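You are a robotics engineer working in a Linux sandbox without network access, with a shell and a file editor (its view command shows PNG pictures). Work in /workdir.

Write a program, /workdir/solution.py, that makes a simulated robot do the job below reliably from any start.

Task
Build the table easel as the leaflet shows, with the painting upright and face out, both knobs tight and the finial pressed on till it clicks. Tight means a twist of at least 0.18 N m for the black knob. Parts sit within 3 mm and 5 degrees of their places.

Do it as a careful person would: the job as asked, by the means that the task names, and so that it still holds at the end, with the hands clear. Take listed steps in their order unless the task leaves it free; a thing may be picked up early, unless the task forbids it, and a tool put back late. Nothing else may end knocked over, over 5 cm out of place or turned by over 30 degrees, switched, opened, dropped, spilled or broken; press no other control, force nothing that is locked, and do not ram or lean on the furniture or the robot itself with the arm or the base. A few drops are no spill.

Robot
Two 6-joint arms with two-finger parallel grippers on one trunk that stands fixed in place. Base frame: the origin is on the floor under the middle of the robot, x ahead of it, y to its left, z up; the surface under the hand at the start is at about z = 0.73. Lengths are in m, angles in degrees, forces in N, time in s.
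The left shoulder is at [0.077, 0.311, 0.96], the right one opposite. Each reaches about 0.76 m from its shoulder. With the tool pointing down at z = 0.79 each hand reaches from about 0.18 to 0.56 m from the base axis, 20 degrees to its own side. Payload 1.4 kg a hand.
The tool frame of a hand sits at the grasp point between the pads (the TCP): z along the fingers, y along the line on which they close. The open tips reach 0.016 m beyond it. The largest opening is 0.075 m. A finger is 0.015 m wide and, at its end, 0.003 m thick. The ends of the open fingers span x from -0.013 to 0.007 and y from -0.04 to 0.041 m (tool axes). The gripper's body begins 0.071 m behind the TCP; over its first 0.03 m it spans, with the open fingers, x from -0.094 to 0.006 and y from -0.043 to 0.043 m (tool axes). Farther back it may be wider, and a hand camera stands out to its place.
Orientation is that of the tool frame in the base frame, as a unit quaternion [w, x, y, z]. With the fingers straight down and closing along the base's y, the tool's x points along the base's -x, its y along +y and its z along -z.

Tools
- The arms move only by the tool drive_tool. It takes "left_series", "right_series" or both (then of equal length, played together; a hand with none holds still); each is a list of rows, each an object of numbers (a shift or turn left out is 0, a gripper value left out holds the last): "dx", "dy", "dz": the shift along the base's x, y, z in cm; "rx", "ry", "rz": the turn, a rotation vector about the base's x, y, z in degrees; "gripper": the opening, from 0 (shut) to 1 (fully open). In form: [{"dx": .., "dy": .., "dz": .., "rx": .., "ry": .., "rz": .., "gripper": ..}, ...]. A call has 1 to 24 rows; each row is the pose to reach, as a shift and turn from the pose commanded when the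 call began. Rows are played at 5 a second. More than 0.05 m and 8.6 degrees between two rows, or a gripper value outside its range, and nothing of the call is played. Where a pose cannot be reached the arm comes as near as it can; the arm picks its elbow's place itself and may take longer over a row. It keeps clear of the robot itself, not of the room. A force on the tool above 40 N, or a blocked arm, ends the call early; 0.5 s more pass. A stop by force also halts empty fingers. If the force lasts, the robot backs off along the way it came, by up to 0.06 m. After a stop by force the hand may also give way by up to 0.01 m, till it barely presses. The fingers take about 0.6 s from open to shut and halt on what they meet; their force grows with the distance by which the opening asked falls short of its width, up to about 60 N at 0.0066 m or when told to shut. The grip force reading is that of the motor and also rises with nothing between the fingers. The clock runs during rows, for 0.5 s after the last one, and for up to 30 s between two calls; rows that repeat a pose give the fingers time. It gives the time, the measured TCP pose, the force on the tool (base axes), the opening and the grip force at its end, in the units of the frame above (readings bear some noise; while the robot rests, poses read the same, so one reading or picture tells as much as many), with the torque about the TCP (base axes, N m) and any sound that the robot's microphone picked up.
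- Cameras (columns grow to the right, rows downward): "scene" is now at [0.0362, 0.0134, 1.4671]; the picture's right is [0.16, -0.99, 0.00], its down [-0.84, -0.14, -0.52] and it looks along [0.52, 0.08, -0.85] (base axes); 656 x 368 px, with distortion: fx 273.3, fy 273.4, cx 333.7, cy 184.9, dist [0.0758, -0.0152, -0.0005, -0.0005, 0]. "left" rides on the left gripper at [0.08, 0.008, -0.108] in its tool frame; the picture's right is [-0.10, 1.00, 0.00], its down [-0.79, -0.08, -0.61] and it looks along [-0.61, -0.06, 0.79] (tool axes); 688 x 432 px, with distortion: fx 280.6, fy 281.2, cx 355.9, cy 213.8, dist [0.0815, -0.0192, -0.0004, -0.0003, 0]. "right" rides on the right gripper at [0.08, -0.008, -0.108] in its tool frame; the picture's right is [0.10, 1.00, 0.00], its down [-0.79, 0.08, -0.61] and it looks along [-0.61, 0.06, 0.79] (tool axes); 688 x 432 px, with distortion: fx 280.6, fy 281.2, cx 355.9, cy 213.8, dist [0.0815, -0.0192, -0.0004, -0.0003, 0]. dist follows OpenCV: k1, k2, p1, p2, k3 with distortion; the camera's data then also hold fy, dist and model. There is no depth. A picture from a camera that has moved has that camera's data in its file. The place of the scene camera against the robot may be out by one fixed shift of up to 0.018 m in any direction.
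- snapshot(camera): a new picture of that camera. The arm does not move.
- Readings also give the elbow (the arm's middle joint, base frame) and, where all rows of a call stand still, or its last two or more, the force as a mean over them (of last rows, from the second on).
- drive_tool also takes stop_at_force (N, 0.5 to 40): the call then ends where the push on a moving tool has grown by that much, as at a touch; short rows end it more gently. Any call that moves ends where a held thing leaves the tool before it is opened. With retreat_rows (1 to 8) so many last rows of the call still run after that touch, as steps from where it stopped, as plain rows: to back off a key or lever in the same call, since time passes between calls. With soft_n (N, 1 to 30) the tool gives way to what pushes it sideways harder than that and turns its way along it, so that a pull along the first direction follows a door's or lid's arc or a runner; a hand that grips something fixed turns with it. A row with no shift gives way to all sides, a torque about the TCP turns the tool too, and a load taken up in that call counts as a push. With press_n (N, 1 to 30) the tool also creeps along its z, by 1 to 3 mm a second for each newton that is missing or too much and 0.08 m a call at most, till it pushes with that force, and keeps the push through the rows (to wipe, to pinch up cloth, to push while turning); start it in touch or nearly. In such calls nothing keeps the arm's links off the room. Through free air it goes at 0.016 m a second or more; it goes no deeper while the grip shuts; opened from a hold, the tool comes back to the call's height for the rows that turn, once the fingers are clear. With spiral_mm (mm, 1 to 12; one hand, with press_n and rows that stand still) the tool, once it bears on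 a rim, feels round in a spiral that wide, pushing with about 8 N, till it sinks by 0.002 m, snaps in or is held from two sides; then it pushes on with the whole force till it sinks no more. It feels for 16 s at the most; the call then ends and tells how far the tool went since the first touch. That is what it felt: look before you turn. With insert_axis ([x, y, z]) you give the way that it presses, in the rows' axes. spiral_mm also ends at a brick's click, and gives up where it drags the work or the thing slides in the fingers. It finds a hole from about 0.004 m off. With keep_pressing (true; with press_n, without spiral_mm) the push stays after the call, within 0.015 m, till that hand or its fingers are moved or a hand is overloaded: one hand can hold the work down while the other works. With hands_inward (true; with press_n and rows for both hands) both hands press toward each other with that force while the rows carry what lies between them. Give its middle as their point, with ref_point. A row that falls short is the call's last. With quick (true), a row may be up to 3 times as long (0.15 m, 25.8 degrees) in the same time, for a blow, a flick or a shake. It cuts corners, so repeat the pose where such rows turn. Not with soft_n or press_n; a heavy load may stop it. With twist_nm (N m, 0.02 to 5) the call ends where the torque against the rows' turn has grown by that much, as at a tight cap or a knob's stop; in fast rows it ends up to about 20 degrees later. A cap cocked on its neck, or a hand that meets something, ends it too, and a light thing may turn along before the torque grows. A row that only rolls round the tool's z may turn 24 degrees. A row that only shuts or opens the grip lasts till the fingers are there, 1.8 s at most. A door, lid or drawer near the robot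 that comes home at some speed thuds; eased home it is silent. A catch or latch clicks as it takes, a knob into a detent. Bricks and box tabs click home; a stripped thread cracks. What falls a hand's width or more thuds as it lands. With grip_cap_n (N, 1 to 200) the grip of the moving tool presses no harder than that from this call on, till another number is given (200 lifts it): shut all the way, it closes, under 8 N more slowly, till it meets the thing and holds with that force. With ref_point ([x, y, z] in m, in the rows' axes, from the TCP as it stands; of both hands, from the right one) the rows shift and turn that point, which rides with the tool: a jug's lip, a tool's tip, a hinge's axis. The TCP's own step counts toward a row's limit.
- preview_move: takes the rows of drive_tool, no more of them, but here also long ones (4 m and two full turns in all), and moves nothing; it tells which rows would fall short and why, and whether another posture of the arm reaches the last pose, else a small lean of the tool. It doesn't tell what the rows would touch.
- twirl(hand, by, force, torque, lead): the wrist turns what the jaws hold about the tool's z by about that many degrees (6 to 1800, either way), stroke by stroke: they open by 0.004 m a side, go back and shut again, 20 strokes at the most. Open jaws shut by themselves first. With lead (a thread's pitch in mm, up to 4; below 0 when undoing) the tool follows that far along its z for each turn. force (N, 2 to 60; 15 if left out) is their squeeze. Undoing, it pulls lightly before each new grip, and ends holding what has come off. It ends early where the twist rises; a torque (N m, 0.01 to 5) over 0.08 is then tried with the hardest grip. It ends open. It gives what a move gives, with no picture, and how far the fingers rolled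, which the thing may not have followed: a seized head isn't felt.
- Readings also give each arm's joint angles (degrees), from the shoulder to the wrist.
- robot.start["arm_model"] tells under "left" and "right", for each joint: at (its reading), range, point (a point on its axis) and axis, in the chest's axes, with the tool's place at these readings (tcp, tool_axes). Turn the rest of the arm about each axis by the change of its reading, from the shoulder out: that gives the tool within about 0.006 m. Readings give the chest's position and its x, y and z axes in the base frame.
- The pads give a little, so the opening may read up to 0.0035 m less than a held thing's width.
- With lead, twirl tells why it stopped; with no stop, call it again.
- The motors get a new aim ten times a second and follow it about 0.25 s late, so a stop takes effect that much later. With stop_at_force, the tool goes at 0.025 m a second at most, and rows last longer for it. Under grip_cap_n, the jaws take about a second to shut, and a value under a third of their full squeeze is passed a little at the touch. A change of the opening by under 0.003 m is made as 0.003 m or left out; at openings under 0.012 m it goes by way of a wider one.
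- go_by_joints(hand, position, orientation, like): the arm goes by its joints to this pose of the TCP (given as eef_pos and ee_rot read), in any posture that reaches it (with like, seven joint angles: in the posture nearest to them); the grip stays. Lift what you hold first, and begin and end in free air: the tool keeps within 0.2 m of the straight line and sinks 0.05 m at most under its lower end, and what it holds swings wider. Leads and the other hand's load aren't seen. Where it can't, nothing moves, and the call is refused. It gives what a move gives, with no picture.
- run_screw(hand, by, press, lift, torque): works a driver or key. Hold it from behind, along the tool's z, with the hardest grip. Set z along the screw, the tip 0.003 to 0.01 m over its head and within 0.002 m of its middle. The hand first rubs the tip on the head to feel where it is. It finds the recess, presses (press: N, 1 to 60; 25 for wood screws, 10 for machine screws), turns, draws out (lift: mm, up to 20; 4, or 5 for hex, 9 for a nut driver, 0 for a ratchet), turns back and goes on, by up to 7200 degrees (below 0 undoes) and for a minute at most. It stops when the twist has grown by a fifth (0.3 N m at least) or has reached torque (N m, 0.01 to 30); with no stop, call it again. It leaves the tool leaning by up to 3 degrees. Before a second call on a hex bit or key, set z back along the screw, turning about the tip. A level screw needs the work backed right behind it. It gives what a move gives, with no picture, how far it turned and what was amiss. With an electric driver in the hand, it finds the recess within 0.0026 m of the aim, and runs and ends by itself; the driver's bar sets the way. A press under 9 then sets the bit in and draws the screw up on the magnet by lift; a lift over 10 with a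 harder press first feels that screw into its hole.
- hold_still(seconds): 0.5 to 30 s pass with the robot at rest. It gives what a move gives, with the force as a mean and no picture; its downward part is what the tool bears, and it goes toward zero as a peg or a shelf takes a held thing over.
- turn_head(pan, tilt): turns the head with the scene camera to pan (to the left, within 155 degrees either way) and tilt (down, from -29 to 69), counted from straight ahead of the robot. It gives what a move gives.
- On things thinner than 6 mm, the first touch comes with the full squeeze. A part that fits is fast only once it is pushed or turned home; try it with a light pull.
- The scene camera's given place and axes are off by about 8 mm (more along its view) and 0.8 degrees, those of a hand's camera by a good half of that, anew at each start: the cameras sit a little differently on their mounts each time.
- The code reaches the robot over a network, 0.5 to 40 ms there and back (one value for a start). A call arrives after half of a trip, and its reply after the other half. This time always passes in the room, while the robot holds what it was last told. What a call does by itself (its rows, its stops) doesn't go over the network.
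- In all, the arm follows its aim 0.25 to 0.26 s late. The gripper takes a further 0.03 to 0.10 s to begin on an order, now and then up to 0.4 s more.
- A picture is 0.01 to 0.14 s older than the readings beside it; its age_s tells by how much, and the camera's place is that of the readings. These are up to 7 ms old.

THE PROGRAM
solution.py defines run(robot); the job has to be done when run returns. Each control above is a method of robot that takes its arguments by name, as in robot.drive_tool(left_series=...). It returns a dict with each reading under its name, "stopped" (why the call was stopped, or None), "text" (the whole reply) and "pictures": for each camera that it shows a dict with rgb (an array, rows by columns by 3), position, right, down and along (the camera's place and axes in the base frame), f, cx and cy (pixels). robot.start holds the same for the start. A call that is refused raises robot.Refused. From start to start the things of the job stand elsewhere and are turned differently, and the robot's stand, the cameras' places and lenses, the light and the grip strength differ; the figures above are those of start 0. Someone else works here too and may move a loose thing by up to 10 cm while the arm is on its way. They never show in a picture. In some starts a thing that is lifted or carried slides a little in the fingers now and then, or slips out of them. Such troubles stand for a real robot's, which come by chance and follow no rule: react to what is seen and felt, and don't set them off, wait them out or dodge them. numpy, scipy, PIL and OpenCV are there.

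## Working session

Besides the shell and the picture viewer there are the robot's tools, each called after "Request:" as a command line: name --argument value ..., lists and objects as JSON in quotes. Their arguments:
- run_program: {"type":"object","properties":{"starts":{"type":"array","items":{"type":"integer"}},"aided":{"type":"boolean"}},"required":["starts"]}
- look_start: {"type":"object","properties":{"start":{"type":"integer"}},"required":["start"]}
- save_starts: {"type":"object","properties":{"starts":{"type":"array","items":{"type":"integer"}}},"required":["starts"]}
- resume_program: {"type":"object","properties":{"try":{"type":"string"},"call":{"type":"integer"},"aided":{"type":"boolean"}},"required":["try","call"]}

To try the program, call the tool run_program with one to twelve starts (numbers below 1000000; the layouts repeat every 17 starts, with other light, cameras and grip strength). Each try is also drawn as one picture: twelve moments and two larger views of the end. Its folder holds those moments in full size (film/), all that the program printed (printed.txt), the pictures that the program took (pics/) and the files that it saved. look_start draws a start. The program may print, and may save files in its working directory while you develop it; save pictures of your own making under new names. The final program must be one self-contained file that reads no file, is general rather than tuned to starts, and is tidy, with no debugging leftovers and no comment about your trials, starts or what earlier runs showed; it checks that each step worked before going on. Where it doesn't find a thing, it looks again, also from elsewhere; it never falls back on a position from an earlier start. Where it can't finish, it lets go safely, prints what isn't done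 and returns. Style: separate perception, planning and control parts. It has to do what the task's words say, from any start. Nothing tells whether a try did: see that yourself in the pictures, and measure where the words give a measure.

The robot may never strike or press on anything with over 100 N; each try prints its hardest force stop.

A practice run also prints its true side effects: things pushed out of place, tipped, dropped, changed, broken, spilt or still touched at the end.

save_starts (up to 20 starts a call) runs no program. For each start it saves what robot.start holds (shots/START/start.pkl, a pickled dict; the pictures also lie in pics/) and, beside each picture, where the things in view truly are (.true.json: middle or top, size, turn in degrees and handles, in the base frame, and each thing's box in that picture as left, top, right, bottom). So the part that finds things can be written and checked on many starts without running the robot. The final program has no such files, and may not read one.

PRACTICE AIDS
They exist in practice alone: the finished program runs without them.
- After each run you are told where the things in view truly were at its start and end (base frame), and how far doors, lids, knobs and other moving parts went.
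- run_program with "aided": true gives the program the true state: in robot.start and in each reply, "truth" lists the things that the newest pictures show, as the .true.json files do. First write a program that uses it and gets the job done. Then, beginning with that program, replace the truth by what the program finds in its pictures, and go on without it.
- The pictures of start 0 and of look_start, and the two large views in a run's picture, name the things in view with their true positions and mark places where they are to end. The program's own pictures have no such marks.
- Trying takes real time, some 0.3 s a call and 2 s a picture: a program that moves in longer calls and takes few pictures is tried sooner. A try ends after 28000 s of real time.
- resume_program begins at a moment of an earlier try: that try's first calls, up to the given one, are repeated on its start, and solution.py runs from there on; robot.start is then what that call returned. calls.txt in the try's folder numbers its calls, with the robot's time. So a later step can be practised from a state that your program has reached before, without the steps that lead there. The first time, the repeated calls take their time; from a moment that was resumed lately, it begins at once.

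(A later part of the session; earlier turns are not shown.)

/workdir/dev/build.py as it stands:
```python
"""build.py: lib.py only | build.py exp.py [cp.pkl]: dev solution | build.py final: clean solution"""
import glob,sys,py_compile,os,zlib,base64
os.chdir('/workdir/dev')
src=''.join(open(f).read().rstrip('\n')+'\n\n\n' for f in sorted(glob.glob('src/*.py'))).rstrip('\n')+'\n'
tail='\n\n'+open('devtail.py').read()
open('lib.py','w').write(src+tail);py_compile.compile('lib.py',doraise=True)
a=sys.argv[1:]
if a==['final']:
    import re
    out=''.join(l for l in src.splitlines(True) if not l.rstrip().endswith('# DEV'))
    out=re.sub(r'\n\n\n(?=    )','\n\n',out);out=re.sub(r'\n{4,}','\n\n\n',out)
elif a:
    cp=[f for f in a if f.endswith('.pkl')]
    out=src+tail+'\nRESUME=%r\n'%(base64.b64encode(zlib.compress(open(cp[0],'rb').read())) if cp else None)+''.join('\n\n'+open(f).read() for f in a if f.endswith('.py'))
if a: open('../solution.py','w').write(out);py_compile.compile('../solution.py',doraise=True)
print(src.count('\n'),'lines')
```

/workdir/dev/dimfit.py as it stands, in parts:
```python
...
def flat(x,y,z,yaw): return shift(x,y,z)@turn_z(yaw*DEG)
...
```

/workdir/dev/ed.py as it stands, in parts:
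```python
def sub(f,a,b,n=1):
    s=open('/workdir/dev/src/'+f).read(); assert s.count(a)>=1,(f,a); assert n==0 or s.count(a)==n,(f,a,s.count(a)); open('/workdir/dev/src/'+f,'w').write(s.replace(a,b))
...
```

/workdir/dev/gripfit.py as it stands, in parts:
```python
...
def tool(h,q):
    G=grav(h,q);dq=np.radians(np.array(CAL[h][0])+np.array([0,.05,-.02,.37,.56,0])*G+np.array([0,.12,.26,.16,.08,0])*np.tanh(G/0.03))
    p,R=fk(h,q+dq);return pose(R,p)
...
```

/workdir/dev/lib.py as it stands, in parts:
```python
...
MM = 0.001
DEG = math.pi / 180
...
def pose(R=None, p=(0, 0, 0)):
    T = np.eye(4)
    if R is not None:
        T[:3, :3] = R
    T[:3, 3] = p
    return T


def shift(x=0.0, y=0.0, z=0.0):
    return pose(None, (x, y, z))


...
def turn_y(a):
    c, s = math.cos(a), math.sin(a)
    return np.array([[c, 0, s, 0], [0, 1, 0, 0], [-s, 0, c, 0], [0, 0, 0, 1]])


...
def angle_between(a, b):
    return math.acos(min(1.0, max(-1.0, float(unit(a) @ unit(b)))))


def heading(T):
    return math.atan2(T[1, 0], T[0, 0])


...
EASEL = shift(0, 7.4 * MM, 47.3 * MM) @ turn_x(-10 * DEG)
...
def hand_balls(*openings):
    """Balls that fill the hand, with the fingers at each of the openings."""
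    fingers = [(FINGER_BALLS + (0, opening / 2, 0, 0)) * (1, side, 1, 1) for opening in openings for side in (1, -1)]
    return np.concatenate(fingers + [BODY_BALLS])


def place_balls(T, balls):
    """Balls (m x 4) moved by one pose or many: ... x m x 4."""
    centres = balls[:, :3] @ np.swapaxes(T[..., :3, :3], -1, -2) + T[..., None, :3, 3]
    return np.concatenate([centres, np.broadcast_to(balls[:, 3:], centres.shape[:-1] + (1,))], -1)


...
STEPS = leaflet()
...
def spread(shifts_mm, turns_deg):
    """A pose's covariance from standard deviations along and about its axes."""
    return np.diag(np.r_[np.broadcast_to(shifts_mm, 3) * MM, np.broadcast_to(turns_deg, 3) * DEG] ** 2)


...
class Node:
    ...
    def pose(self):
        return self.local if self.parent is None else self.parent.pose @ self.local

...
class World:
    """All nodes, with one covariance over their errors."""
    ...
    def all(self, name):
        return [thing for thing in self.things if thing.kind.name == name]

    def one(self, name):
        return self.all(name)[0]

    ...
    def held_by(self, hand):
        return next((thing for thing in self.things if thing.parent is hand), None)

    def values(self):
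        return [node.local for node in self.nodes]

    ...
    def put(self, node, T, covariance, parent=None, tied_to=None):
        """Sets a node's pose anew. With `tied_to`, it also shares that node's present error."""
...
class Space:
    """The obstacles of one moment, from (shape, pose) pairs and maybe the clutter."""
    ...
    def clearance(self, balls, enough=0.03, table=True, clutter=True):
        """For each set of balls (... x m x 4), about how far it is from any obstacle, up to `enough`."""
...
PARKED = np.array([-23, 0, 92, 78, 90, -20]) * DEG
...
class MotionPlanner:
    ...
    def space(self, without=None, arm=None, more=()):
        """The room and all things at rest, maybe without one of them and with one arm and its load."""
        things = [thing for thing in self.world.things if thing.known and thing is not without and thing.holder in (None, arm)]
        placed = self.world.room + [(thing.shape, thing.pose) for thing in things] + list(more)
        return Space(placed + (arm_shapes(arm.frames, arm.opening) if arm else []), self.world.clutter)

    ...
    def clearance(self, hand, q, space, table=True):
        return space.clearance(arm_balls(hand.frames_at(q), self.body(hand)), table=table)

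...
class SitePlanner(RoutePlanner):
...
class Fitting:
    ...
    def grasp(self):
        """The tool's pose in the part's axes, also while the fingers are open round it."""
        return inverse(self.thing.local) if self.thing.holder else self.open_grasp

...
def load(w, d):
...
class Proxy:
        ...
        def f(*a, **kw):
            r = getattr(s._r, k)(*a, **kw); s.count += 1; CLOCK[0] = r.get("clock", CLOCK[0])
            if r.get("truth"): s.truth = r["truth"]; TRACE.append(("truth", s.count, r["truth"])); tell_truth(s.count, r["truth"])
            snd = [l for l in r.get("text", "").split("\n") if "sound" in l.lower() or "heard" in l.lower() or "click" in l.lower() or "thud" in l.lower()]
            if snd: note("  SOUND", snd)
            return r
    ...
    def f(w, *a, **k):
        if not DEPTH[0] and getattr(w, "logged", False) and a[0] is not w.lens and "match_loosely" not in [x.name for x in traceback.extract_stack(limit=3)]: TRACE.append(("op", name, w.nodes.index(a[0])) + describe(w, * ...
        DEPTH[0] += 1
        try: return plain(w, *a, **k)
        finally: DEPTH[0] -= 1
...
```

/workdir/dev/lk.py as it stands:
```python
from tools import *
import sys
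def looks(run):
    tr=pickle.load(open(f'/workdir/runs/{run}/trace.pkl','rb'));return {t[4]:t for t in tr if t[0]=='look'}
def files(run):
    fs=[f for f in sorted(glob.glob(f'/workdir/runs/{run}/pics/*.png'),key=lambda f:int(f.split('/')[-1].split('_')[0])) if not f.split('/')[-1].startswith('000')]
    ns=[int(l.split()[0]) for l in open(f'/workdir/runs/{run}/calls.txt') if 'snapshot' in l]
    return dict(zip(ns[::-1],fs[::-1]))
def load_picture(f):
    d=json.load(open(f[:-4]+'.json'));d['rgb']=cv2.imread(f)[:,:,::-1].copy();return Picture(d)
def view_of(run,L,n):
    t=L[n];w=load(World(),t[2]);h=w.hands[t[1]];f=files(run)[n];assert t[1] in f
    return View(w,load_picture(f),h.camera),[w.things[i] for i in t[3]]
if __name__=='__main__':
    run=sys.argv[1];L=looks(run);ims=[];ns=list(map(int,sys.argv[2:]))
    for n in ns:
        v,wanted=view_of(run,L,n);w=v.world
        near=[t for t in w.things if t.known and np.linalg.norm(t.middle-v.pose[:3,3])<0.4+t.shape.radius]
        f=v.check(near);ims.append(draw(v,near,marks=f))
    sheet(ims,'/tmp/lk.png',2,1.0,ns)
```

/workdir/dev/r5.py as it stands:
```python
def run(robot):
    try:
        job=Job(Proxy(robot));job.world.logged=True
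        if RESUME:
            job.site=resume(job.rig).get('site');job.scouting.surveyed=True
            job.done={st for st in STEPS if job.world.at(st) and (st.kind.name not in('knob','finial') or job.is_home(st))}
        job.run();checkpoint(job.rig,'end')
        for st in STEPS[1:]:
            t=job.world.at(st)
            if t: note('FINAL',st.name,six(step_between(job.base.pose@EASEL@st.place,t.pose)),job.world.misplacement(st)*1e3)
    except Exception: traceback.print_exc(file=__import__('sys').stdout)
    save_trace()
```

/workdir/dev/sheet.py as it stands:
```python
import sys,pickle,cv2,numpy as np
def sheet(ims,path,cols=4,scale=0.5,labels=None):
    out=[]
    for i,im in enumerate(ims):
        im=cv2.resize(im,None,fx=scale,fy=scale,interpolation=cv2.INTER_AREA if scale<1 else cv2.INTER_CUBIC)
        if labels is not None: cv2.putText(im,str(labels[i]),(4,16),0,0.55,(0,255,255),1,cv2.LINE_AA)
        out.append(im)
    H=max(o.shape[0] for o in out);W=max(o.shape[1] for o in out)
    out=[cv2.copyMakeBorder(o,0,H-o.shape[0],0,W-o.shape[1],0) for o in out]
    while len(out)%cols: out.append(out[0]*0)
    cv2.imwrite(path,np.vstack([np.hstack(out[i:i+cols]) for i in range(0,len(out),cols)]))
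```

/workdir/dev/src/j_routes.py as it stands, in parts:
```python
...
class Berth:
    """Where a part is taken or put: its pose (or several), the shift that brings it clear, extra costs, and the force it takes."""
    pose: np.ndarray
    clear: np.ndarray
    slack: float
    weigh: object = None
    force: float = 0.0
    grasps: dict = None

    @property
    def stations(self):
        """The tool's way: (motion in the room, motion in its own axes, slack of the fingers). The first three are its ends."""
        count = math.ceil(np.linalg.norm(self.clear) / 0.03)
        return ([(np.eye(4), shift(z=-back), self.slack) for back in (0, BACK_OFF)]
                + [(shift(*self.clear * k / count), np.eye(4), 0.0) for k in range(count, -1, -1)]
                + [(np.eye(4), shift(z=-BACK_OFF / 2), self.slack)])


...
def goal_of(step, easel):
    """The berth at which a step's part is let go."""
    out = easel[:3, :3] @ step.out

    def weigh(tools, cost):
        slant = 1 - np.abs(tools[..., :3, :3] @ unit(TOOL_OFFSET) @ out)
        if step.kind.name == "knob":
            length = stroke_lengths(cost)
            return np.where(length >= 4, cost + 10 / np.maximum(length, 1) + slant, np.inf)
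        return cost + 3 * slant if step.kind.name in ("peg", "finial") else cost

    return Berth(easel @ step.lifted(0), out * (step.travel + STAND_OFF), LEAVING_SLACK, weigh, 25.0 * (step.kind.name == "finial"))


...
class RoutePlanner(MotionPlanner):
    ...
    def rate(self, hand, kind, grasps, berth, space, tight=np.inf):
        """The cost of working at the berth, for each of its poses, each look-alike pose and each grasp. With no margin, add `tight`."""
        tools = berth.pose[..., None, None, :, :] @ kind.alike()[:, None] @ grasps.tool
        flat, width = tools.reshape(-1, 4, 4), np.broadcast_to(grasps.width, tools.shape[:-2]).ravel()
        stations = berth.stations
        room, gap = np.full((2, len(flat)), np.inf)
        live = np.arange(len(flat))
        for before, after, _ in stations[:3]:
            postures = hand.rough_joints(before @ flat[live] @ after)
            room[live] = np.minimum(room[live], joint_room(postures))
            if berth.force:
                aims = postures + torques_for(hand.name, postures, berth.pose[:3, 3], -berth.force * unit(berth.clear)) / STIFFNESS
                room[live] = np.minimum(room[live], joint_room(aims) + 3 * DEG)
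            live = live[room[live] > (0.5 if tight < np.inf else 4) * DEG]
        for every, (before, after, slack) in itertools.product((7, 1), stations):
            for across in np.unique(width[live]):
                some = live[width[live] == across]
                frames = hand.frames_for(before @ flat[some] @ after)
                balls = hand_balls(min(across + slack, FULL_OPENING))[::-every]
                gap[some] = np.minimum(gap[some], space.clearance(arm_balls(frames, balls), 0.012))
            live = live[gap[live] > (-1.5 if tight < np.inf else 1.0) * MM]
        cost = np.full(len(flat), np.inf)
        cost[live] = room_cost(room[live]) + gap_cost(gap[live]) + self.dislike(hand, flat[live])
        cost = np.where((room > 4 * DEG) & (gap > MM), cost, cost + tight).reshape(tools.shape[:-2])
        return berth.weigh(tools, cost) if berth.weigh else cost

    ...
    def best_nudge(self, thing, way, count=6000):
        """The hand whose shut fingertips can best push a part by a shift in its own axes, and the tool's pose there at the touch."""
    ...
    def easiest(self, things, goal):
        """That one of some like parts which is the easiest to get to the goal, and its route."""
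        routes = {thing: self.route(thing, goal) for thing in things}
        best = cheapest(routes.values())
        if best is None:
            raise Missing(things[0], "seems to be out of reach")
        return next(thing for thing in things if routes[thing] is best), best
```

```bash
cd /workdir/dev; cat src/f2_view.py
```

```text
# ======================================================================
# Perception, part 4: matching the belief to a picture
# ======================================================================

@dataclass(eq=False)
class Fit:
    """A match of some nodes to a picture, not yet taken into the covariance."""
    values: list
    change: np.ndarray
    slope: np.ndarray
    information: np.ndarray
    surprise: float
    edge_share: dict
    colour_share: dict
    amount: dict
    edges: Samples

    def holds(self, node, strict=False):
        """Whether the picture shows the node there. Clear edges make up for colours lost in glare."""
        amount, merit = (9, 0.6) if strict else (5, 0.52)
        glares = self.amount[node] > 12 and self.edge_share[node] > 0.78
        return self.amount[node] >= amount and self.merit(node) > merit and (glares or self.colour_share[node] > 0.35)

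    def merit(self, node):
        return 0.65 * self.edge_share[node] + 0.35 * self.colour_share[node]

    @property
    def worth(self):
        return sum(math.sqrt(amount) * (self.merit(node) - 0.3) for node, amount in self.amount.items()) - 0.02 * self.surprise

    def lead_over(self, rival):
        """How strongly the picture speaks for this fit against another, by the edges that they do not share."""
        return self.edges.support[unshared(self.edges, rival.edges)].sum() - rival.edges.support[unshared(rival.edges, self.edges)].sum()


def unshared(edges, others):
    """Which samples of some edges have no like among those of others."""
    mine, theirs = (np.c_[each.pixel, 8 * each.normal * each.normal[:, :1]] for each in (edges, others))
    return cKDTree(theirs).query(mine)[0] > 3


class View:
    """A picture together with the camera that took it."""

    def __init__(self, world, picture, camera):
        self.world, self.picture, self.camera = world, picture, camera
        self.random = np.random.default_rng(0)
        self.aim()

    def aim(self, shake=spread(0.1, 0.02)):
        self.world.put(self.world.lens, self.camera.pose, shake, self.camera)

    @property
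    def pose(self):
        return self.world.lens.pose

    def scene(self):
        """The nodes, and their (shape, pose in the camera's axes) pairs."""
        back = inverse(self.pose)
        items = [(thing, thing.shape, thing.pose) for thing in self.world.things if thing.known]
        for hand in self.world.hands.values():
            items += [(hand, shape, T) for shape, T in arm_shapes(hand.frames, hand.opening)
                      if shape is not CAMERA_SHAPE or hand.camera is not self.camera]
        return [node for node, _, _ in items], [(shape, back @ T) for _, shape, T in items]

    def render(self, nodes, spacing=4.0):
        """The visible edge and skin samples of the nodes, with `owner` counting in `nodes`."""
        owners, placed = self.scene()
        wanted = [i for i, node in enumerate(owners) if node in nodes and placed[i][0].trust.any()]
        wanted = [i for i in wanted if isinstance(owners[i], Thing) or placed[i][0] in FINGER_SHAPES.values()]
        edges = visible_edges(self.picture, placed, wanted, self.pose[2, :3], spacing)
        skin = visible_skin(self.picture, placed, wanted, edges)
        to_node = np.array([inverse(node.pose) @ self.pose for node in nodes])
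        for samples in (edges, skin):
            samples.owner = np.array([nodes.index(owners[i]) for i in samples.owner], int)
            samples.local = transform_each(to_node[samples.owner], samples.point)
        return edges, skin

    def follow(self, samples, nodes):
        """Moves the samples' pixels to the present belief; gives their change per step of their node (n x 2 x 6)."""
        back = inverse(self.pose)
        T = np.array([back @ node.pose for node in nodes])[samples.owner]
        samples.point = transform_each(T, samples.local)
        samples.pixel = self.picture.project(samples.point)
        by_shift = self.picture.pixel_slopes(samples.point) @ T[:, :3, :3]
        return np.concatenate([by_shift, np.cross(samples.local[:, None], by_shift)], 2)

    def slopes(self, nodes):
        return np.array([self.world.slope(node, self.world.lens) for node in nodes])

    @staticmethod
    def edge_weights(edges):
        """Many samples on one edge tell little more than a few."""
        _, which, count = np.unique(edges.line, return_inverse=True, return_counts=True)
        return edges.trust / np.sqrt(1 + count[which] / 5)

    def edge_noise(self, edges):
        """The variance of a found edge, in pixels, from the picture and from the model."""
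        return 0.3 ** 2 + (0.3 * MM * self.picture.focal[0] / edges.point[:, 2]) ** 2

    def promise(self, nodes):
        """The covariance that a good match of the nodes would leave."""
        edges, _ = self.render(nodes)
        if len(edges) < 5:
            return self.world.cov
        rows = np.einsum("ni,nij->nj", edges.normal, self.follow(edges, nodes))
        weight = (edges.owner == np.arange(len(nodes))[:, None]) * self.edge_weights(edges)
        weight = 0.6 * weight ** 2 / self.edge_noise(edges) * (weight.sum(1, keepdims=True) > 6.5)
        information = block_diag(*((rows.T * weight[:, None]) @ rows))
        return self.narrowed(self.slopes(nodes).reshape(len(information), -1), information)

    def narrowed(self, slope, information):
        shared = self.world.cov @ slope.T
        gain = np.linalg.solve(np.eye(len(slope)) + information @ slope @ shared, information)
        covariance = self.world.cov - shared @ gain @ shared.T
        return (covariance + covariance.T) / 2

    def guesses(self, nodes, edges, skin, count=3):
        """Changes of the state, within its doubt, that bring the nodes onto their likeness in the picture."""
        weight = np.r_[self.edge_weights(edges), np.zeros(len(skin))]
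        for k in range(len(nodes)):
            mine = np.flatnonzero(skin.owner == k)
            weight[len(edges) + mine] = 0.6 * weight[:len(edges)][edges.owner == k].sum() / max(len(mine), 8)
        layer = np.r_[direction_of(edges.normal), DIRECTIONS + skin.colour]
        samples = Samples(**{key: np.concatenate([getattr(edges, key), getattr(skin, key)]) for key in ("local", "owner")})
        use = self.random.permutation(len(samples))[:320]
        samples, layer, weight = samples.pick(use), layer[use], (weight[use] / weight[use].sum()).astype(np.float32)
        variances, axes = np.linalg.eigh(self.world.cov)
        root = axes * np.sqrt(np.maximum(variances, 0))
        moves = self.follow(samples, nodes) @ (self.slopes(nodes) @ root)[samples.owner]
        _, sizes, modes = np.linalg.svd((moves * np.sqrt(weight)[:, None, None]).reshape(-1, len(root)), full_matrices=False)
        sizes = sizes[:max(1, min(7, np.sum(sizes > 0.6)))]
        if sizes[0] < 0.8:
            return [np.zeros(len(root))]
        modes = modes[:len(sizes)].T
        moves = (moves @ modes).reshape(-1, len(sizes)).T.astype(np.float32)
        slacks = [s for s in (8, 4, 2, 1) if s == 1 or np.prod(np.maximum(2.5 * sizes / s, 1)) > 25]
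        best, width = np.zeros((1, len(sizes))), np.full(len(sizes), 1.3)
        for slack in [slacks[0]] + slacks + [1, 0]:
            tries = np.r_[best, best[self.random.integers(len(best), size=1500)] + width * self.random.normal(size=(1500, len(sizes)))]
            pixels = samples.pixel.astype(np.float32) + (tries.astype(np.float32) @ moves).reshape(len(tries), -1, 2)
            score = self.picture.evidence_at(self.picture.index_of(pixels), layer, slack) @ weight - 0.003 * np.sum(tries ** 2, 1)
            best = tries[distinct(tries * sizes, score, max(slack, 1) * 0.8, 14 if slack > 1 else 6)]
            width = np.minimum(max(slack, 1) * 0.6 / sizes, 0.8)
        apart = distinct(best * sizes, -np.arange(len(best)), 2.5, count)
        return list(best[apart] @ (root @ modes).T)

    def settle(self, nodes, change, scales):
        """Starts from a change of the state and draws the nodes' edges onto those of the picture."""
        world, before = self.world, self.world.values()
        world.correct(change)
        edges, skin = self.render(nodes)
        weight = self.edge_weights(edges) ** 2
        member = (edges.owner == np.arange(len(nodes))[:, None]).astype(float)
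        for scale in scales:
            rows = np.einsum("ni,nij->nj", edges.normal, self.follow(edges, nodes))
            miss, quality = nearest_edges(self.picture, edges, scale)
            w = member * weight * quality / self.edge_noise(edges) / (1 + (miss / (0.7 * scale)) ** 2) ** 2 / max(1, scale / 1.5) ** 2
            information = block_diag(*((rows.T * w[:, None]) @ rows))
            slope = self.slopes(nodes).reshape(6 * len(nodes), -1)
            shared = world.cov @ slope.T
            pull = np.linalg.solve(np.eye(len(slope)) + information @ slope @ shared,
                                   ((w * miss) @ rows).ravel() + information @ slope @ change)
            world.correct(shared @ pull - change)
            change = shared @ pull
        self.follow(edges, nodes)
        self.follow(skin, nodes)
        miss, quality = nearest_edges(self.picture, edges, 1.0)
        weight = member * self.edge_weights(edges)
        close = quality * np.exp(-0.5 * miss ** 2 / (0.8 ** 2 + (0.4 * MM * self.picture.focal[0] / edges.point[:, 2]) ** 2))
        edges.support, coloured = self.edge_weights(edges) * (close - 0.45), self.picture.colour_agreement(skin)
        fit = Fit(world.values(), change, slope, information, float(pull @ slope @ change),
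                  dict(zip(nodes, weight @ close / (weight.sum(1) + 1e-9))),
                  {node: (coloured[skin.owner == k].sum() + 0.6) / (np.sum(skin.owner == k) + 1) for k, node in enumerate(nodes)},
                  dict(zip(nodes, weight.sum(1))), edges)
        world.restore(before)
        return fit

    def best_fit(self, nodes):
        edges, skin = self.render(nodes)
        if len(edges) < 5:
            return None
        scales = (3, 2, 1.5, 1) if len(nodes) > 1 else (2, 1.5, 1, 1)
        return max((self.settle(nodes, guess, scales) for guess in self.guesses(nodes, edges, skin)), key=lambda fit: fit.worth)

    def accept(self, fit):
        self.world.restore(fit.values)
        self.world.cov = self.narrowed(fit.slope, fit.information)

    def own_blur(self, thing):
        """By how many pixels the thing's own doubt, apart from the camera's, may move it."""
        own = np.sqrt(np.diag(self.world.cov[thing.slot, thing.slot]))
        distance = np.linalg.norm(thing.middle - self.pose[:3, 3])
        return (own[:3].max() + own[3:].max() * thing.shape.radius / 2) * self.picture.focal[0] / distance

    def block_own_hand(self):
        """Keeps the camera's own fingers from passing for anything else."""
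        owners, placed = self.scene()
        own = [pair for node, pair in zip(owners, placed) if node is self.camera.parent]
        self.picture.block(own[:3])

    def match_fingers(self):
        fit = self.best_fit([self.camera.parent])
        if fit and fit.edge_share[self.camera.parent] > 0.5:
            self.accept(fit)

    def amounts(self, things):
        """How much of each thing is in view."""
        edges = self.render(things)[0] if things else None
        return dict(zip(things, np.bincount(edges.owner, self.edge_weights(edges), len(things)))) if things else {}

    def match(self, things, strict=False):
        """Updates the belief from these things. Gives the merit of each one in view: 0 if it is not as believed."""
        amount = self.amounts(things)
        things = sorted((thing for thing in things if amount[thing] >= 5), key=amount.get, reverse=True)
        found = dict.fromkeys(things, 0.0)
        fit = self.best_fit(things) if len(things) > 1 else None
        sure = [thing for thing in things if fit and fit.holds(thing, strict)]
        sure = [thing for thing in sure if self.own_blur(thing) < 2.5] or sure[:1]
        if sure:
            self.accept(fit if sure == things else self.settle(sure, fit.change, (1.5, 1)))
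            found.update({thing: fit.merit(thing) for thing in sure})
        for thing in things:
            if not found[thing]:
                fit = self.best_fit([thing])
                if fit and fit.holds(thing, strict):
                    found[thing] = fit.merit(thing)
                    self.accept(fit)
                elif not fit or fit.amount[thing] < 5:
                    del found[thing]
        return found

    def match_loosely(self, merits, loose, least=0.0):
        """Tries to beat the merits of some things, with more doubt about some nodes. That doubt only stays if it helps."""
        values, covariance, amount = self.world.values(), self.world.cov.copy(), self.amounts(list(merits))
        for node in loose:
            self.world.loosen(node, node.surprises)
        found = self.match(list(merits), strict=True)
        if any(found.values()):
            found.update(self.match([thing for thing in found if not found[thing]]))
        if sum(amount[thing] * (found.get(thing, 0.0) - max(merits[thing], least) - 0.05) for thing in merits) > 0:
            return found
        self.world.restore(values)
        self.world.cov = covariance
        return merits

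    def fits_at(self, thing, motions, covariance):
        """The best fit of a thing after each of some motions in its own axes, give or take a covariance; None if little is in view."""
        world, fits = self.world, []
        values, before = world.values(), world.cov
        for motion in motions:
            world.cov = before.copy()
            world.relabel(thing, motion)
            world.loosen(thing, covariance)
            fit = self.best_fit([thing])
            fits.append(fit if fit and fit.amount[thing] >= 9 else None)
            world.restore(values)
        world.cov = before
        return fits

    def merits_at(self, thing, motions, covariance):
        return np.array([fit.merit(thing) if fit else 0.0 for fit in self.fits_at(thing, motions, covariance)])

    def landscape_leads(self, painting):
        """The leads of the painting as believed over its other ways: the field is far less blue than the sky, and the back is plain."""
        skin, ways = self.render([painting])[1], painting.kind.ways_round
        skin = skin.pick(np.abs(skin.local[:, 1]) > 7.5 * MM)
        _, green, blue = np.log(self.picture.rgb.reshape(-1, 3)[self.picture.index_of(skin.pixel)] + 8.0).T
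        low, high = ((green - blue)[side * (skin.local[:, 2] - 55 * MM) > 20 * MM] for side in (-1, 1))
        if min(len(low), len(high)) < 5:
            return 0.0
        shown = np.clip((np.median(low) - np.median(high)) / 0.6, -1, 1)
        misses = np.abs(shown - (ways[:, 1, 1] * skin.local[0, 1] < 0) * ways[:, 2, 2]) - 0.01 * ways[:, 2, 2]
        return 2 * CLEAR_LEAD * (misses[1:] - misses[0])

    def edge_leads(self, thing, covariance):
        own, *rivals = self.fits_at(thing, thing.kind.ways_round, covariance)
        leads = np.array([own.lead_over(rival) if own and rival else 0.0 for rival in rivals])
        return leads * [bool(winner and winner.holds(thing)) for winner in np.where(leads > 0, own, rivals)]

    def telling(self, thing):
        """How much is in view that tells a thing from its other ways round."""
        local, own, amounts = thing.local, self.render([thing])[0], []
        for way in thing.other_ways:
            thing.local = local @ way
            rival = self.render([thing])[0]
            amounts.append(sum(self.edge_weights(a)[unshared(a, b)].sum() for a, b in ((own, rival), (rival, own)) if len(a) and len(b)))
        thing.local = local
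        return np.mean(np.sqrt(amounts)) ** 2

    def turn_right_way_round(self, thing):
        """Tells whether the picture shows a thing another way round than believed, and if so mends the belief."""
        size = np.ptp(thing.shape.skin, axis=0)
        turns = np.minimum(7 * MM / np.maximum(np.roll(size, 1), np.roll(size, 2)) / DEG, 8)
        doubt = spread_at(np.eye(4), shift(*thing.shape.heart), spread(2, turns))
        leads = self.landscape_leads(thing) if thing.kind.name == "painting" else self.edge_leads(thing, doubt)
        note("  leads", thing.kind.name, np.round(leads, 1)) if np.any(leads) else None  # DEV
        thing.leads = np.where(np.abs(leads) > np.abs(thing.leads), leads, thing.leads)
        if thing.leads.min() > -CLEAR_LEAD:
            return False
        self.world.relabel(thing, thing.kind.ways_round[1 + thing.leads.argmin()])
        self.world.loosen(thing, doubt)
        self.match([thing])
        thing.leads[:] = 0
        return True

    def check(self, things):
        """Like match, but allows for a thing that was nudged and for a camera that is not quite where it is believed."""
        self.block_own_hand()
        found = self.match([thing for thing in things if thing.known])
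        amount = self.amounts([thing for thing in found if thing.holder is not self.camera.parent])
        missed = sorted((thing for thing in amount if not found[thing]), key=amount.get, reverse=True)
        if 2 * sum(amount[thing] for thing in missed) > sum(amount.values()):
            found.update(self.match_loosely({thing: found[thing] for thing in amount}, [self.camera.parent, missed[0].root]))
        for thing in sorted(found, key=lambda thing: -thing.shape.radius):
            if not found[thing]:
                found.update(self.match([thing]))
            if found[thing] < (0.8 if thing.holder else 0.6):
                group = {each: found[each] for each in found if thing in (each, each.parent)}
                found.update(self.match_loosely(group, [thing], 0.0 if thing.parent or thing.kind.lies_flat else 0.65))
        return found


def distinct(points, score, gap, count, among=None):
    """The indices of the best points that lie at least `gap` apart."""
    order, chosen = np.argsort(-score)[:among or 60 * count], []
    while len(order) and len(chosen) < count:
        chosen.append(order[0])
        order = order[np.linalg.norm(points[order] - points[order[0]], axis=1) > gap]
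    return chosen
```

```bash
cd /workdir/dev; cat > gap1.py <<'E'
"""gap1.py RUN...: least believed gap between a hand and the easel, per held kind"""
from tools import *
import sys
for run in sys.argv[1:]:
    tr=pickle.load(open(f'/workdir/runs/{run}/trace.pkl','rb'));best={}
    w0=World()
    for t in tr:
        if t[0]!='look': continue
        w=load(w0,t[2])
        for h in w.hands.values():
            th=w.held_by(h)
            if not th: continue
            placed=[(x.shape,x.pose) for x in w.things if x.known and x.place and x is not th]
            if not placed: continue
            g=Space(placed).clearance(place_balls(h.pose,hand_balls(h.opening)),table=False)
            key=(th.kind.name,len(placed))
            if g<best.get(key,(9,))[0]: best[key]=(float(g),t[4])
    print(run,' '.join('%s%d:%.1f(#%d)'%(k[0][:4],k[1],v[0]*1e3,v[1]) for k,v in best.items() if v[0]<0.004))
E
python gap1.py 034_start64 034_start65 034_start76 034_start80 033_start57 033_start60 033_start59 033_start63
```

```text
034_start64 peg4:3.6(#245) peg5:-6.1(#292)
034_start65 peg4:0.9(#227) peg5:-4.6(#307)
034_start76 pain7:3.0(#539) coll10:1.6(#643) coll11:2.9(#681)
034_start80 ledg6:3.4(#337) pain7:3.6(#369) hold8:1.0(#416) coll10:3.4(#486) coll11:3.9(#514)
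033_start57 ledg6:3.9(#301) pain7:-1.1(#335) coll10:3.0(#466) coll11:4.0(#492)
033_start60 peg4:1.0(#238) peg5:1.8(#271) pain7:3.3(#365) hold8:0.1(#407) coll10:2.7(#462) coll11:2.1(#495)
033_start59 
033_start63 upri3:3.9(#161) peg4:0.5(#228) peg5:3.4(#263)
```

```bash
cd /workdir/runs; for r in 034_start76; do echo == $r; awk '/STEP rail/{f=1} /STEP left collar/{f=0} f' $r/log.txt | grep -E "move to|SETBACK|regrip|grip |route|worked" | cut -c1-130 | head -40; done; for r in 034_start80 033_start57 033_start60; do awk '/STEP rail/{f=1} /STEP left collar/{f=0} f' $r/log.txt | grep -c "move to 37"; done
```

```text
== 034_start76
1384.4  route rail 0.9 left goal [7. 0. 3.] [-0.71 -0.   -0.71] [ 0. -1.  0.] [0.368, 0.051, 0.968]
1402.5   grip 0.031 0.032 58.2
1404.6  route rail 0.3 left goal [ 6. -0.  3.] [-0.71  0.   -0.7 ] [-0. -1.  0.] [0.368, 0.051, 0.968]
1412.7   move to 43.0: height 44.4 off [[0.6, -0.0, 0.0], [0.6, 0.1, -0.0]] rot [0.2 0.1 0.1] sd 1.01 F [5.1, -9.6, 3.9] base [359
1418.7   move to 37.0: height 36.0 off [[-0.3, 0.3, -0.0], [-0.3, -0.1, 0.0]] rot [-0.1  0.  -0.2] sd 0.52 F [2.0, -7.5, 1.4] base
1420.6   move to 24.0: height 26.6 off [[-0.2, -0.0, 0.0], [-0.2, -0.0, 0.0]] rot [ 0.3  0.2 -0. ] sd 0.61 F [4.1, -8.8, 3.1] base
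1422.7   move to -2.0: height 0.5 off [[-0.3, -0.1, 0.0], [-0.3, -0.1, 0.0]] rot [ 0.3  0.3 -0. ] sd 0.70 F [3.4, -10.0, 2.5] base
3
2
1
```

```bash
cd /workdir/runs; grep -c regripped 0[23]*/log.txt | grep -v ":0"; cd ../dev; cat nu1.py; sed -n '/^class Thing/,/^class World/p' src/f1_world.py; grep -n "peg" src/c1_parts.py; sed -n '/def misplacement/,/^$/p' src/f1_world.py
```

```text
026_start4/log.txt:1
031_start39/log.txt:1
034_start65/log.txt:2
"""feasibility of nudges at the sites of earlier runs"""
from lk import *
for run in sys.argv[1:]:
    fs=sorted(glob.glob(f'/workdir/runs/{run}/cp*.pkl'))
    if len(fs)<3: continue
    d=pickle.load(open(fs[2],'rb'));w=load(World(),d['world']);b=w.one('base');P=SitePlanner(w)
    for t in w.things:
        if not t.kind.lies_flat: t.place=None
    b.place=STEPS[0]
    for st in STEPS[1:]:
        t=next(t for t in w.all(st.kind.name) if not t.place);w.put(t,b.pose@EASEL@st.place,spread(.3,.2),b,b);t.place=st
    o=[]
    for st in STEPS:
        if st.kind.ends:
            for sg in (-1,1):
                t0=time.time()
                try:
                    h,T=P.best_nudge(w.at(st),sg*3*MM*st.kind.slide);t=w.at(st)
                    o.append('%s%+d %s z%.1f r%d g%.0f'%(st.name[:7],sg,h.name[0],sg*T[:3,2]@st.kind.slide,joint_room(h.rough_joints(t.pose@T))/DEG,P.space(without=t).clearance(arm_balls(h.frames_for(t.pose@T),hand_balls(0.)))/MM))
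                except Setback: o.append('%s%+d NONE'%(st.name[:7],sg))
    print(run,(b.pose[:2,3]*1e3).round(),round(heading(b.pose)/DEG),' | '.join(o),'%.1fs'%(time.time()-t0))
class Thing(Node):
    def __init__(self, slot, kind):
        super().__init__(slot, None, None)
        self.kind, self.shape = kind, kind.shape
        self.place, self.width, self.fast = None, 0.0, False
        self.leads = np.zeros(len(kind.ways_round) - 1)

    @property
    def other_ways(self):
        """The other ways round that it may still lie, as no picture has given the believed one a clear lead over them."""
        return self.kind.ways_round[1:][self.leads < CLEAR_LEAD]

    @property
    def known(self):
        return self.root.local is not None

    @property
    def holder(self):
        return self.parent if isinstance(self.parent, Hand) else None

    @property
    def root(self):
        return self.parent.root if isinstance(self.parent, Thing) else self

    @property
    def middle(self):
        return apply(self.pose, self.shape.middle)

    def slipping(self, shift_mm, turn_deg):
        """The covariance of a slip in the fingers; round parts pivot between the pads more easily."""
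        pivot = turn_deg * (2.2 if self.kind.is_round else 1)
        return spread_at(self.pose, self.holder.pose, spread(np.multiply((1, 0.2, 1), shift_mm), (turn_deg / 3, pivot, turn_deg / 3)))

    @property
    def surprises(self):
        """The covariance of a slip in the fingers, or of a nudge."""
        if self.holder:
            return self.slipping(4, 7)
        if self.place and self.place.hosts:
            return {"peg": spread((0.4, 0.4, 3.5), 0.5), "painting": spread((6, 1.5, 1), (3, 0.8, 1))}.get(self.kind.name, spread(1.5, 0.8))
        if self.kind.lies_flat:
            return on_a_level(self.pose, 4, 1.5)
        return on_a_level(self.pose, 4, min(25, 0.25 / self.shape.radius), 1, 2)


class Hand:
    """Where a hand truly is: its shoulder sits a little askew, and each joint is off its reading by a sum of five terms."""

    # Rows: fixed offset, bend per N m, play on gravity's side, play on the side it came from, the rest.
    USUAL = DEG * np.array([[0, 0, 0, 0, 0, 0], [0, 0.04, 0.04, 0.35, 0.45, 0], [0, 0, 0, 0.13, 0.12, 0.04],
                            [-0.17, -0.09, -0.02, -0.04, -0.05, -0.06], [0, 0, 0, 0, 0, 0]])
    DOUBT = DEG * np.array([[0.5, 0.6, 0.6, 2.2, 2.0, 2.2], [0, 0.03, 0.05, 0.15, 0.3, 0.2], [0, 0, 0, 0.07, 0.1, 0.07],
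                            [0.03, 0.04, 0.04, 0.04, 0.04, 0.04], [0.06, 0.06, 0.07, 0.08, 0.09, 0.09]])

    surprises = np.diag((DOUBT * np.array([[0.3], [0.3], [0.3], [0.0], [3.0]])).ravel() ** 2)

    def __init__(self, slot, name):
        self.slot, self.name = slot, name
        self.local = self.USUAL.copy()
        self.q, self.came_from, self.opening, self.load = None, np.zeros(6), FULL_OPENING, 0.0
        self.shoulder, self.camera, self.lens, self._cache = None, None, None, (None,)

    @property
    def askew(self):
        return self.shoulder.local @ inverse(SHOULDER[self.name])

    def terms(self, q, came_from=0.0):
        torques = gravity_torques(self.name, q, self.load)
        ones = np.ones_like(torques)
        return np.stack([ones, torques, np.tanh(torques / 0.04), came_from * ones, ones], -2)

    def errors(self, q):
        return np.sum(self.terms(q) * self.local, -2)

    def frames_at(self, q):
        """The true poses of the links at these joint readings."""
        return self.askew @ link_frames(self.name, q + self.errors(q))

    def frames_for(self, T):
        """The poses of the links when the tool is at T."""
        return self.askew @ link_frames(self.name, joints_for(self.name, inverse(self.askew) @ T))

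    def rough_joints(self, T):
        return joints_for(self.name, inverse(self.askew) @ T) - self.local[0]

    def joints_to_reach(self, T):
        """The joint readings at which the tool truly is at T."""
        near = self.rough_joints(T)
        return near + self.local[0] - self.errors(near)

    def _now(self):
        key = (self.q.tobytes(), self.came_from.tobytes(), self.local.tobytes(), self.shoulder.local.tobytes(), self.load)
        if key != self._cache[0]:
            terms = self.terms(self.q, self.came_from)
            true = self.q + np.sum(terms * self.local, 0)
            self._cache = key, self.askew @ link_frames(self.name, true), (jacobian(self.name, true)[:, None] * terms).reshape(6, -1)
        return self._cache

    @property
    def frames(self):
        return self._now()[1]

    @property
    def pose(self):
        return self.frames[6]

    def slope(self, size):
        G = np.zeros((6, size))
        G[:, self.slot], G[:, self.shoulder.slot] = self._now()[2], adjoint(inverse(self.pose) @ self.shoulder.local)
        return G

    def correct(self, change):
        self.local = self.local + change[self.slot].reshape(5, 6)


class World:
96:def make_peg():
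99:    return Kind("peg", shape, rests=[turn_x(90 * DEG)],
172:    """The fittings board, with the pegs' cradles at -y and the painting's blocks at +x."""
182:    make_base(), make_bar("upright", 22, 219, 5.8, 250), make_bar("mast", 26, 241, 8, 252), make_peg(), make_ledge(),
185:SEATS = {"peg": [at_mm(x, -100, 19) @ turn_x(90 * DEG) for x in (-100, -50)],
187:HOW_MANY = {name: 2 if name in ("upright", "peg", "collar", "knob") else 1 for name in KINDS}
    def misplacement(self, step):
        """The shift of a step's part, in its own axes, from where it belongs on its hosts."""
        thing, places = self.at(step), [self.at(host).pose @ inverse(host.place) @ step.place for host in step.hosts]
        return (thing.middle - np.mean([apply(T, thing.shape.middle) for T in places], 0)) @ thing.pose[:3, :3]
```

```bash
cd /workdir/dev; cat > pg1.py <<'E'
"""routes of the pegs at the sites of earlier runs"""
from lk import *
for run in sys.argv[1:]:
    fs=sorted(glob.glob(f'/workdir/runs/{run}/cp*.pkl'))
    if len(fs)<3: continue
    d=pickle.load(open(fs[1],'rb'));w=load(World(),d['world']);b=w.one('base');P=SitePlanner(w)
    for h in w.hands.values(): h.q=PARKED.copy()
    b.place=STEPS[0];o=[]
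    for st in STEPS[1:6]:
        spare=[t for t in w.all(st.kind.name) if not t.place];t=spare[0]
        if st.kind.name=='peg':
            g=goal_of(st,b.pose@EASEL);t,r=P.easiest(spare,g);sp=P.space(without=t)
            s='%s %.1f %s %s'%(st.name[0],r.cost,r.hand.name[0],r.then)
            if r.then=='goal':
                T=r.pose@r.grasp.tool[0]
                s+=' g'+'/'.join('%.0f'%(sp.clearance(place_balls(T@turn_y(a*DEG),hand_balls(0.0097)))/MM) for a in (-6,0,6))+' a%d'%(angle_between(T[:3,2],-g.clear)/DEG)
        w.put(t,b.pose@EASEL@st.place,spread(.3,.2),b,b);t.place=st
        if st.kind.name=='peg':
            for way in (8,-3):
                t.local=t.local@shift(z=-way*MM)
                try: h,T=P.best_nudge(t,way*MM*Z);s+=' n%+d%s'%(way,h.name[0])
                except Setback: s+=' n%+dNONE'%way
                t.local=t.local@shift(z=way*MM)
            o.append(s)
    print(run[4:],round(heading(b.pose)/DEG),' | '.join(o))
E
R="034_start64 034_start65 034_start76 034_start80 033_start57 033_start59 033_start60 031_start39 $(cd ../runs; ls -d 027_* 026_*)"
python build.py r5.py >/dev/null; python pg1.py $R
cat > e1.py <<'E'
from ed import *
sub('j_routes.py','''    """Where a part is taken or put: its pose (or several), the shift that brings it clear, extra costs, and the force it takes."""''','''    """Where a part is taken or put: its pose (or several), the shift that brings it clear, extra costs, and the force it takes.

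    If the part may pivot between the pads by some angles, the hand had better have room for that.
    """''')
sub('j_routes.py','''    force: float = 0.0
    grasps''','''    force: float = 0.0
    pivots: tuple = ()
    grasps''')
sub('j_routes.py','''LEAVING_SLACK, weigh, 25.0 * (step.kind.name == "finial"))''','''LEAVING_SLACK, weigh,
                 25.0 * (step.kind.name == "finial"), (-7 * DEG, 7 * DEG) * (step.kind.name == "peg"))''')
sub('j_routes.py','''        cost = np.where((room > 4 * DEG) & (gap > MM)''','''        for angle in berth.pivots:
            pivoted = place_balls(flat[live] @ turn_y(angle), hand_balls(width.max()))
            cost[live] += np.clip(1 - space.clearance(pivoted, 3 * MM) / (3 * MM), 0, 3)
        cost = np.where((room > 4 * DEG) & (gap > MM)''')
E
python e1.py; python build.py r5.py; python pg1.py $R
```

```text
start64 168 l 3.0 l goal g5/6/-3 a37 n+8l n-3r | r 3.1 l goal g6/7/-2 a37 n+8l n-3r
start65 -180 l 2.9 l goal g5/6/-3 a37 n+8l n-3r | r 2.9 l goal g5/6/-3 a37 n+8l n-3r
start76 -168 l 2.7 l goal g4/4/-5 a37 n+8l n-3r | r 2.9 l goal g5/6/-3 a37 n+8l n-3r
start80 168 l 2.8 l goal g5/6/-3 a37 n+8l n-3r | r 2.9 l goal g5/6/-3 a37 n+8l n-3r
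start57 168 l 2.8 l goal g5/6/-3 a37 n+8l n-3r | r 2.8 l goal g5/6/-3 a37 n+8l n-3r
start59 -168 l 2.7 l goal g5/6/-3 a37 n+8l n-3r | r 2.8 l goal g5/6/-3 a37 n+8l n-3r
start60 156 l 4.9 r other hand n+8l n-3r | r 3.8 r goal g1/3/2 a82 n+8l n-3r
start39 -168 l 2.7 l goal g5/6/-3 a37 n+8l n-3r | r 2.7 l goal g5/6/-3 a37 n+8l n-3r
start0 -168 l 2.8 l goal g5/6/-3 a37 n+8l n-3r | r 2.9 l goal g5/6/-3 a37 n+8l n-3r
start1 -180 l 2.8 l goal g5/6/-3 a37 n+8l n-3r | r 3.1 l goal g5/6/-3 a37 n+8l n-3r
start2 156 l 5.0 r other hand n+8l n-3r | r 4.4 r goal g1/3/1 a82 n+8l n-3r
start4 180 l 3.1 l goal g6/7/-2 a37 n+8l n-3r | r 3.6 r goal g4/6/4 a82 n+8l n-3r
start20 180 l 2.9 l goal g5/6/-3 a37 n+8l n-3r | r 3.3 l goal g3/4/-5 a37 n+8l n-3r
start22 -167 l 2.9 l goal g5/6/-3 a37 n+8l n-3r | r 3.0 l goal g5/6/-3 a37 n+8l n-3r
start25 -168 l 2.7 l goal g5/6/-3 a37 n+8l n-3r | r 2.8 l goal g5/6/-3 a37 n+8l n-3r
start33 -168 l 2.7 l goal g5/6/-3 a37 n+8l n-3r | r 3.0 l goal g3/4/-5 a37 n+8l n-3r
3922 lines
start64 168 l 3.9 l goal g5/4/3 a52 n+8l n-3r | r 3.3 l goal g5/6/5 a37 n+8l n-3r
start65 -180 l 3.1 l goal g5/6/5 a37 n+8l n-3r | r 3.8 r goal g7/5/4 a75 n+8l n-3r
start76 -168 l 2.8 l goal g4/4/3 a37 n+8l n-3r | r 4.2 r goal g7/4/4 a75 n+8l n-3r
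start80 168 l 4.0 l goal g4/4/2 a37 n+8l n-3r | r 3.0 l goal g5/6/5 a37 n+8l n-3r
start57 168 l 4.1 l goal g4/4/2 a37 n+8l n-3r | r 3.1 l goal g5/6/5 a37 n+8l n-3r
start59 -168 l 2.8 l goal g5/6/5 a37 n+8l n-3r | r 4.1 r goal g8/3/4 a75 n+8l n-3r
start60 156 l 5.0 r other hand n+8l n-3r | r 4.5 r goal g2/3/8 a82 n+8l n-3r
start39 -168 l 2.7 l goal g5/4/3 a45 n+8l n-3r | r 3.1 l goal g5/6/5 a37 n+8l n-3r
start0 -168 l 2.9 l goal g5/6/5 a37 n+8l n-3r | r 3.4 l goal g4/4/3 a37 n+8l n-3r
start1 -180 l 2.8 l goal g5/6/5 a37 n+8l n-3r | r 4.5 l goal g6/7/-0 a37 n+8l n-3r
start2 156 l 5.0 r other hand n+8l n-3r | r 5.0 r other hand n+8l n-3r
start4 180 l 4.5 l goal g6/7/-0 a37 n+8l n-3r | r 3.6 r goal g7/6/4 a82 n+8l n-3r
start20 180 l 3.0 l goal g5/6/5 a37 n+8l n-3r | r 4.8 l goal g3/4/-0 a37 n+8l n-3r
start22 -167 l 3.0 l goal g5/6/5 a37 n+8l n-3r | r 3.4 r goal g7/5/4 a75 n+8l n-3r
start25 -168 l 2.8 l goal g5/6/5 a37 n+8l n-3r | r 3.6 r goal g5/7/5 a82 n+8l n-3r
start33 -168 l 2.8 l goal g5/6/5 a37 n+8l n-3r | r 3.5 l goal g3/4/4 a37 n+8l n-3r
```

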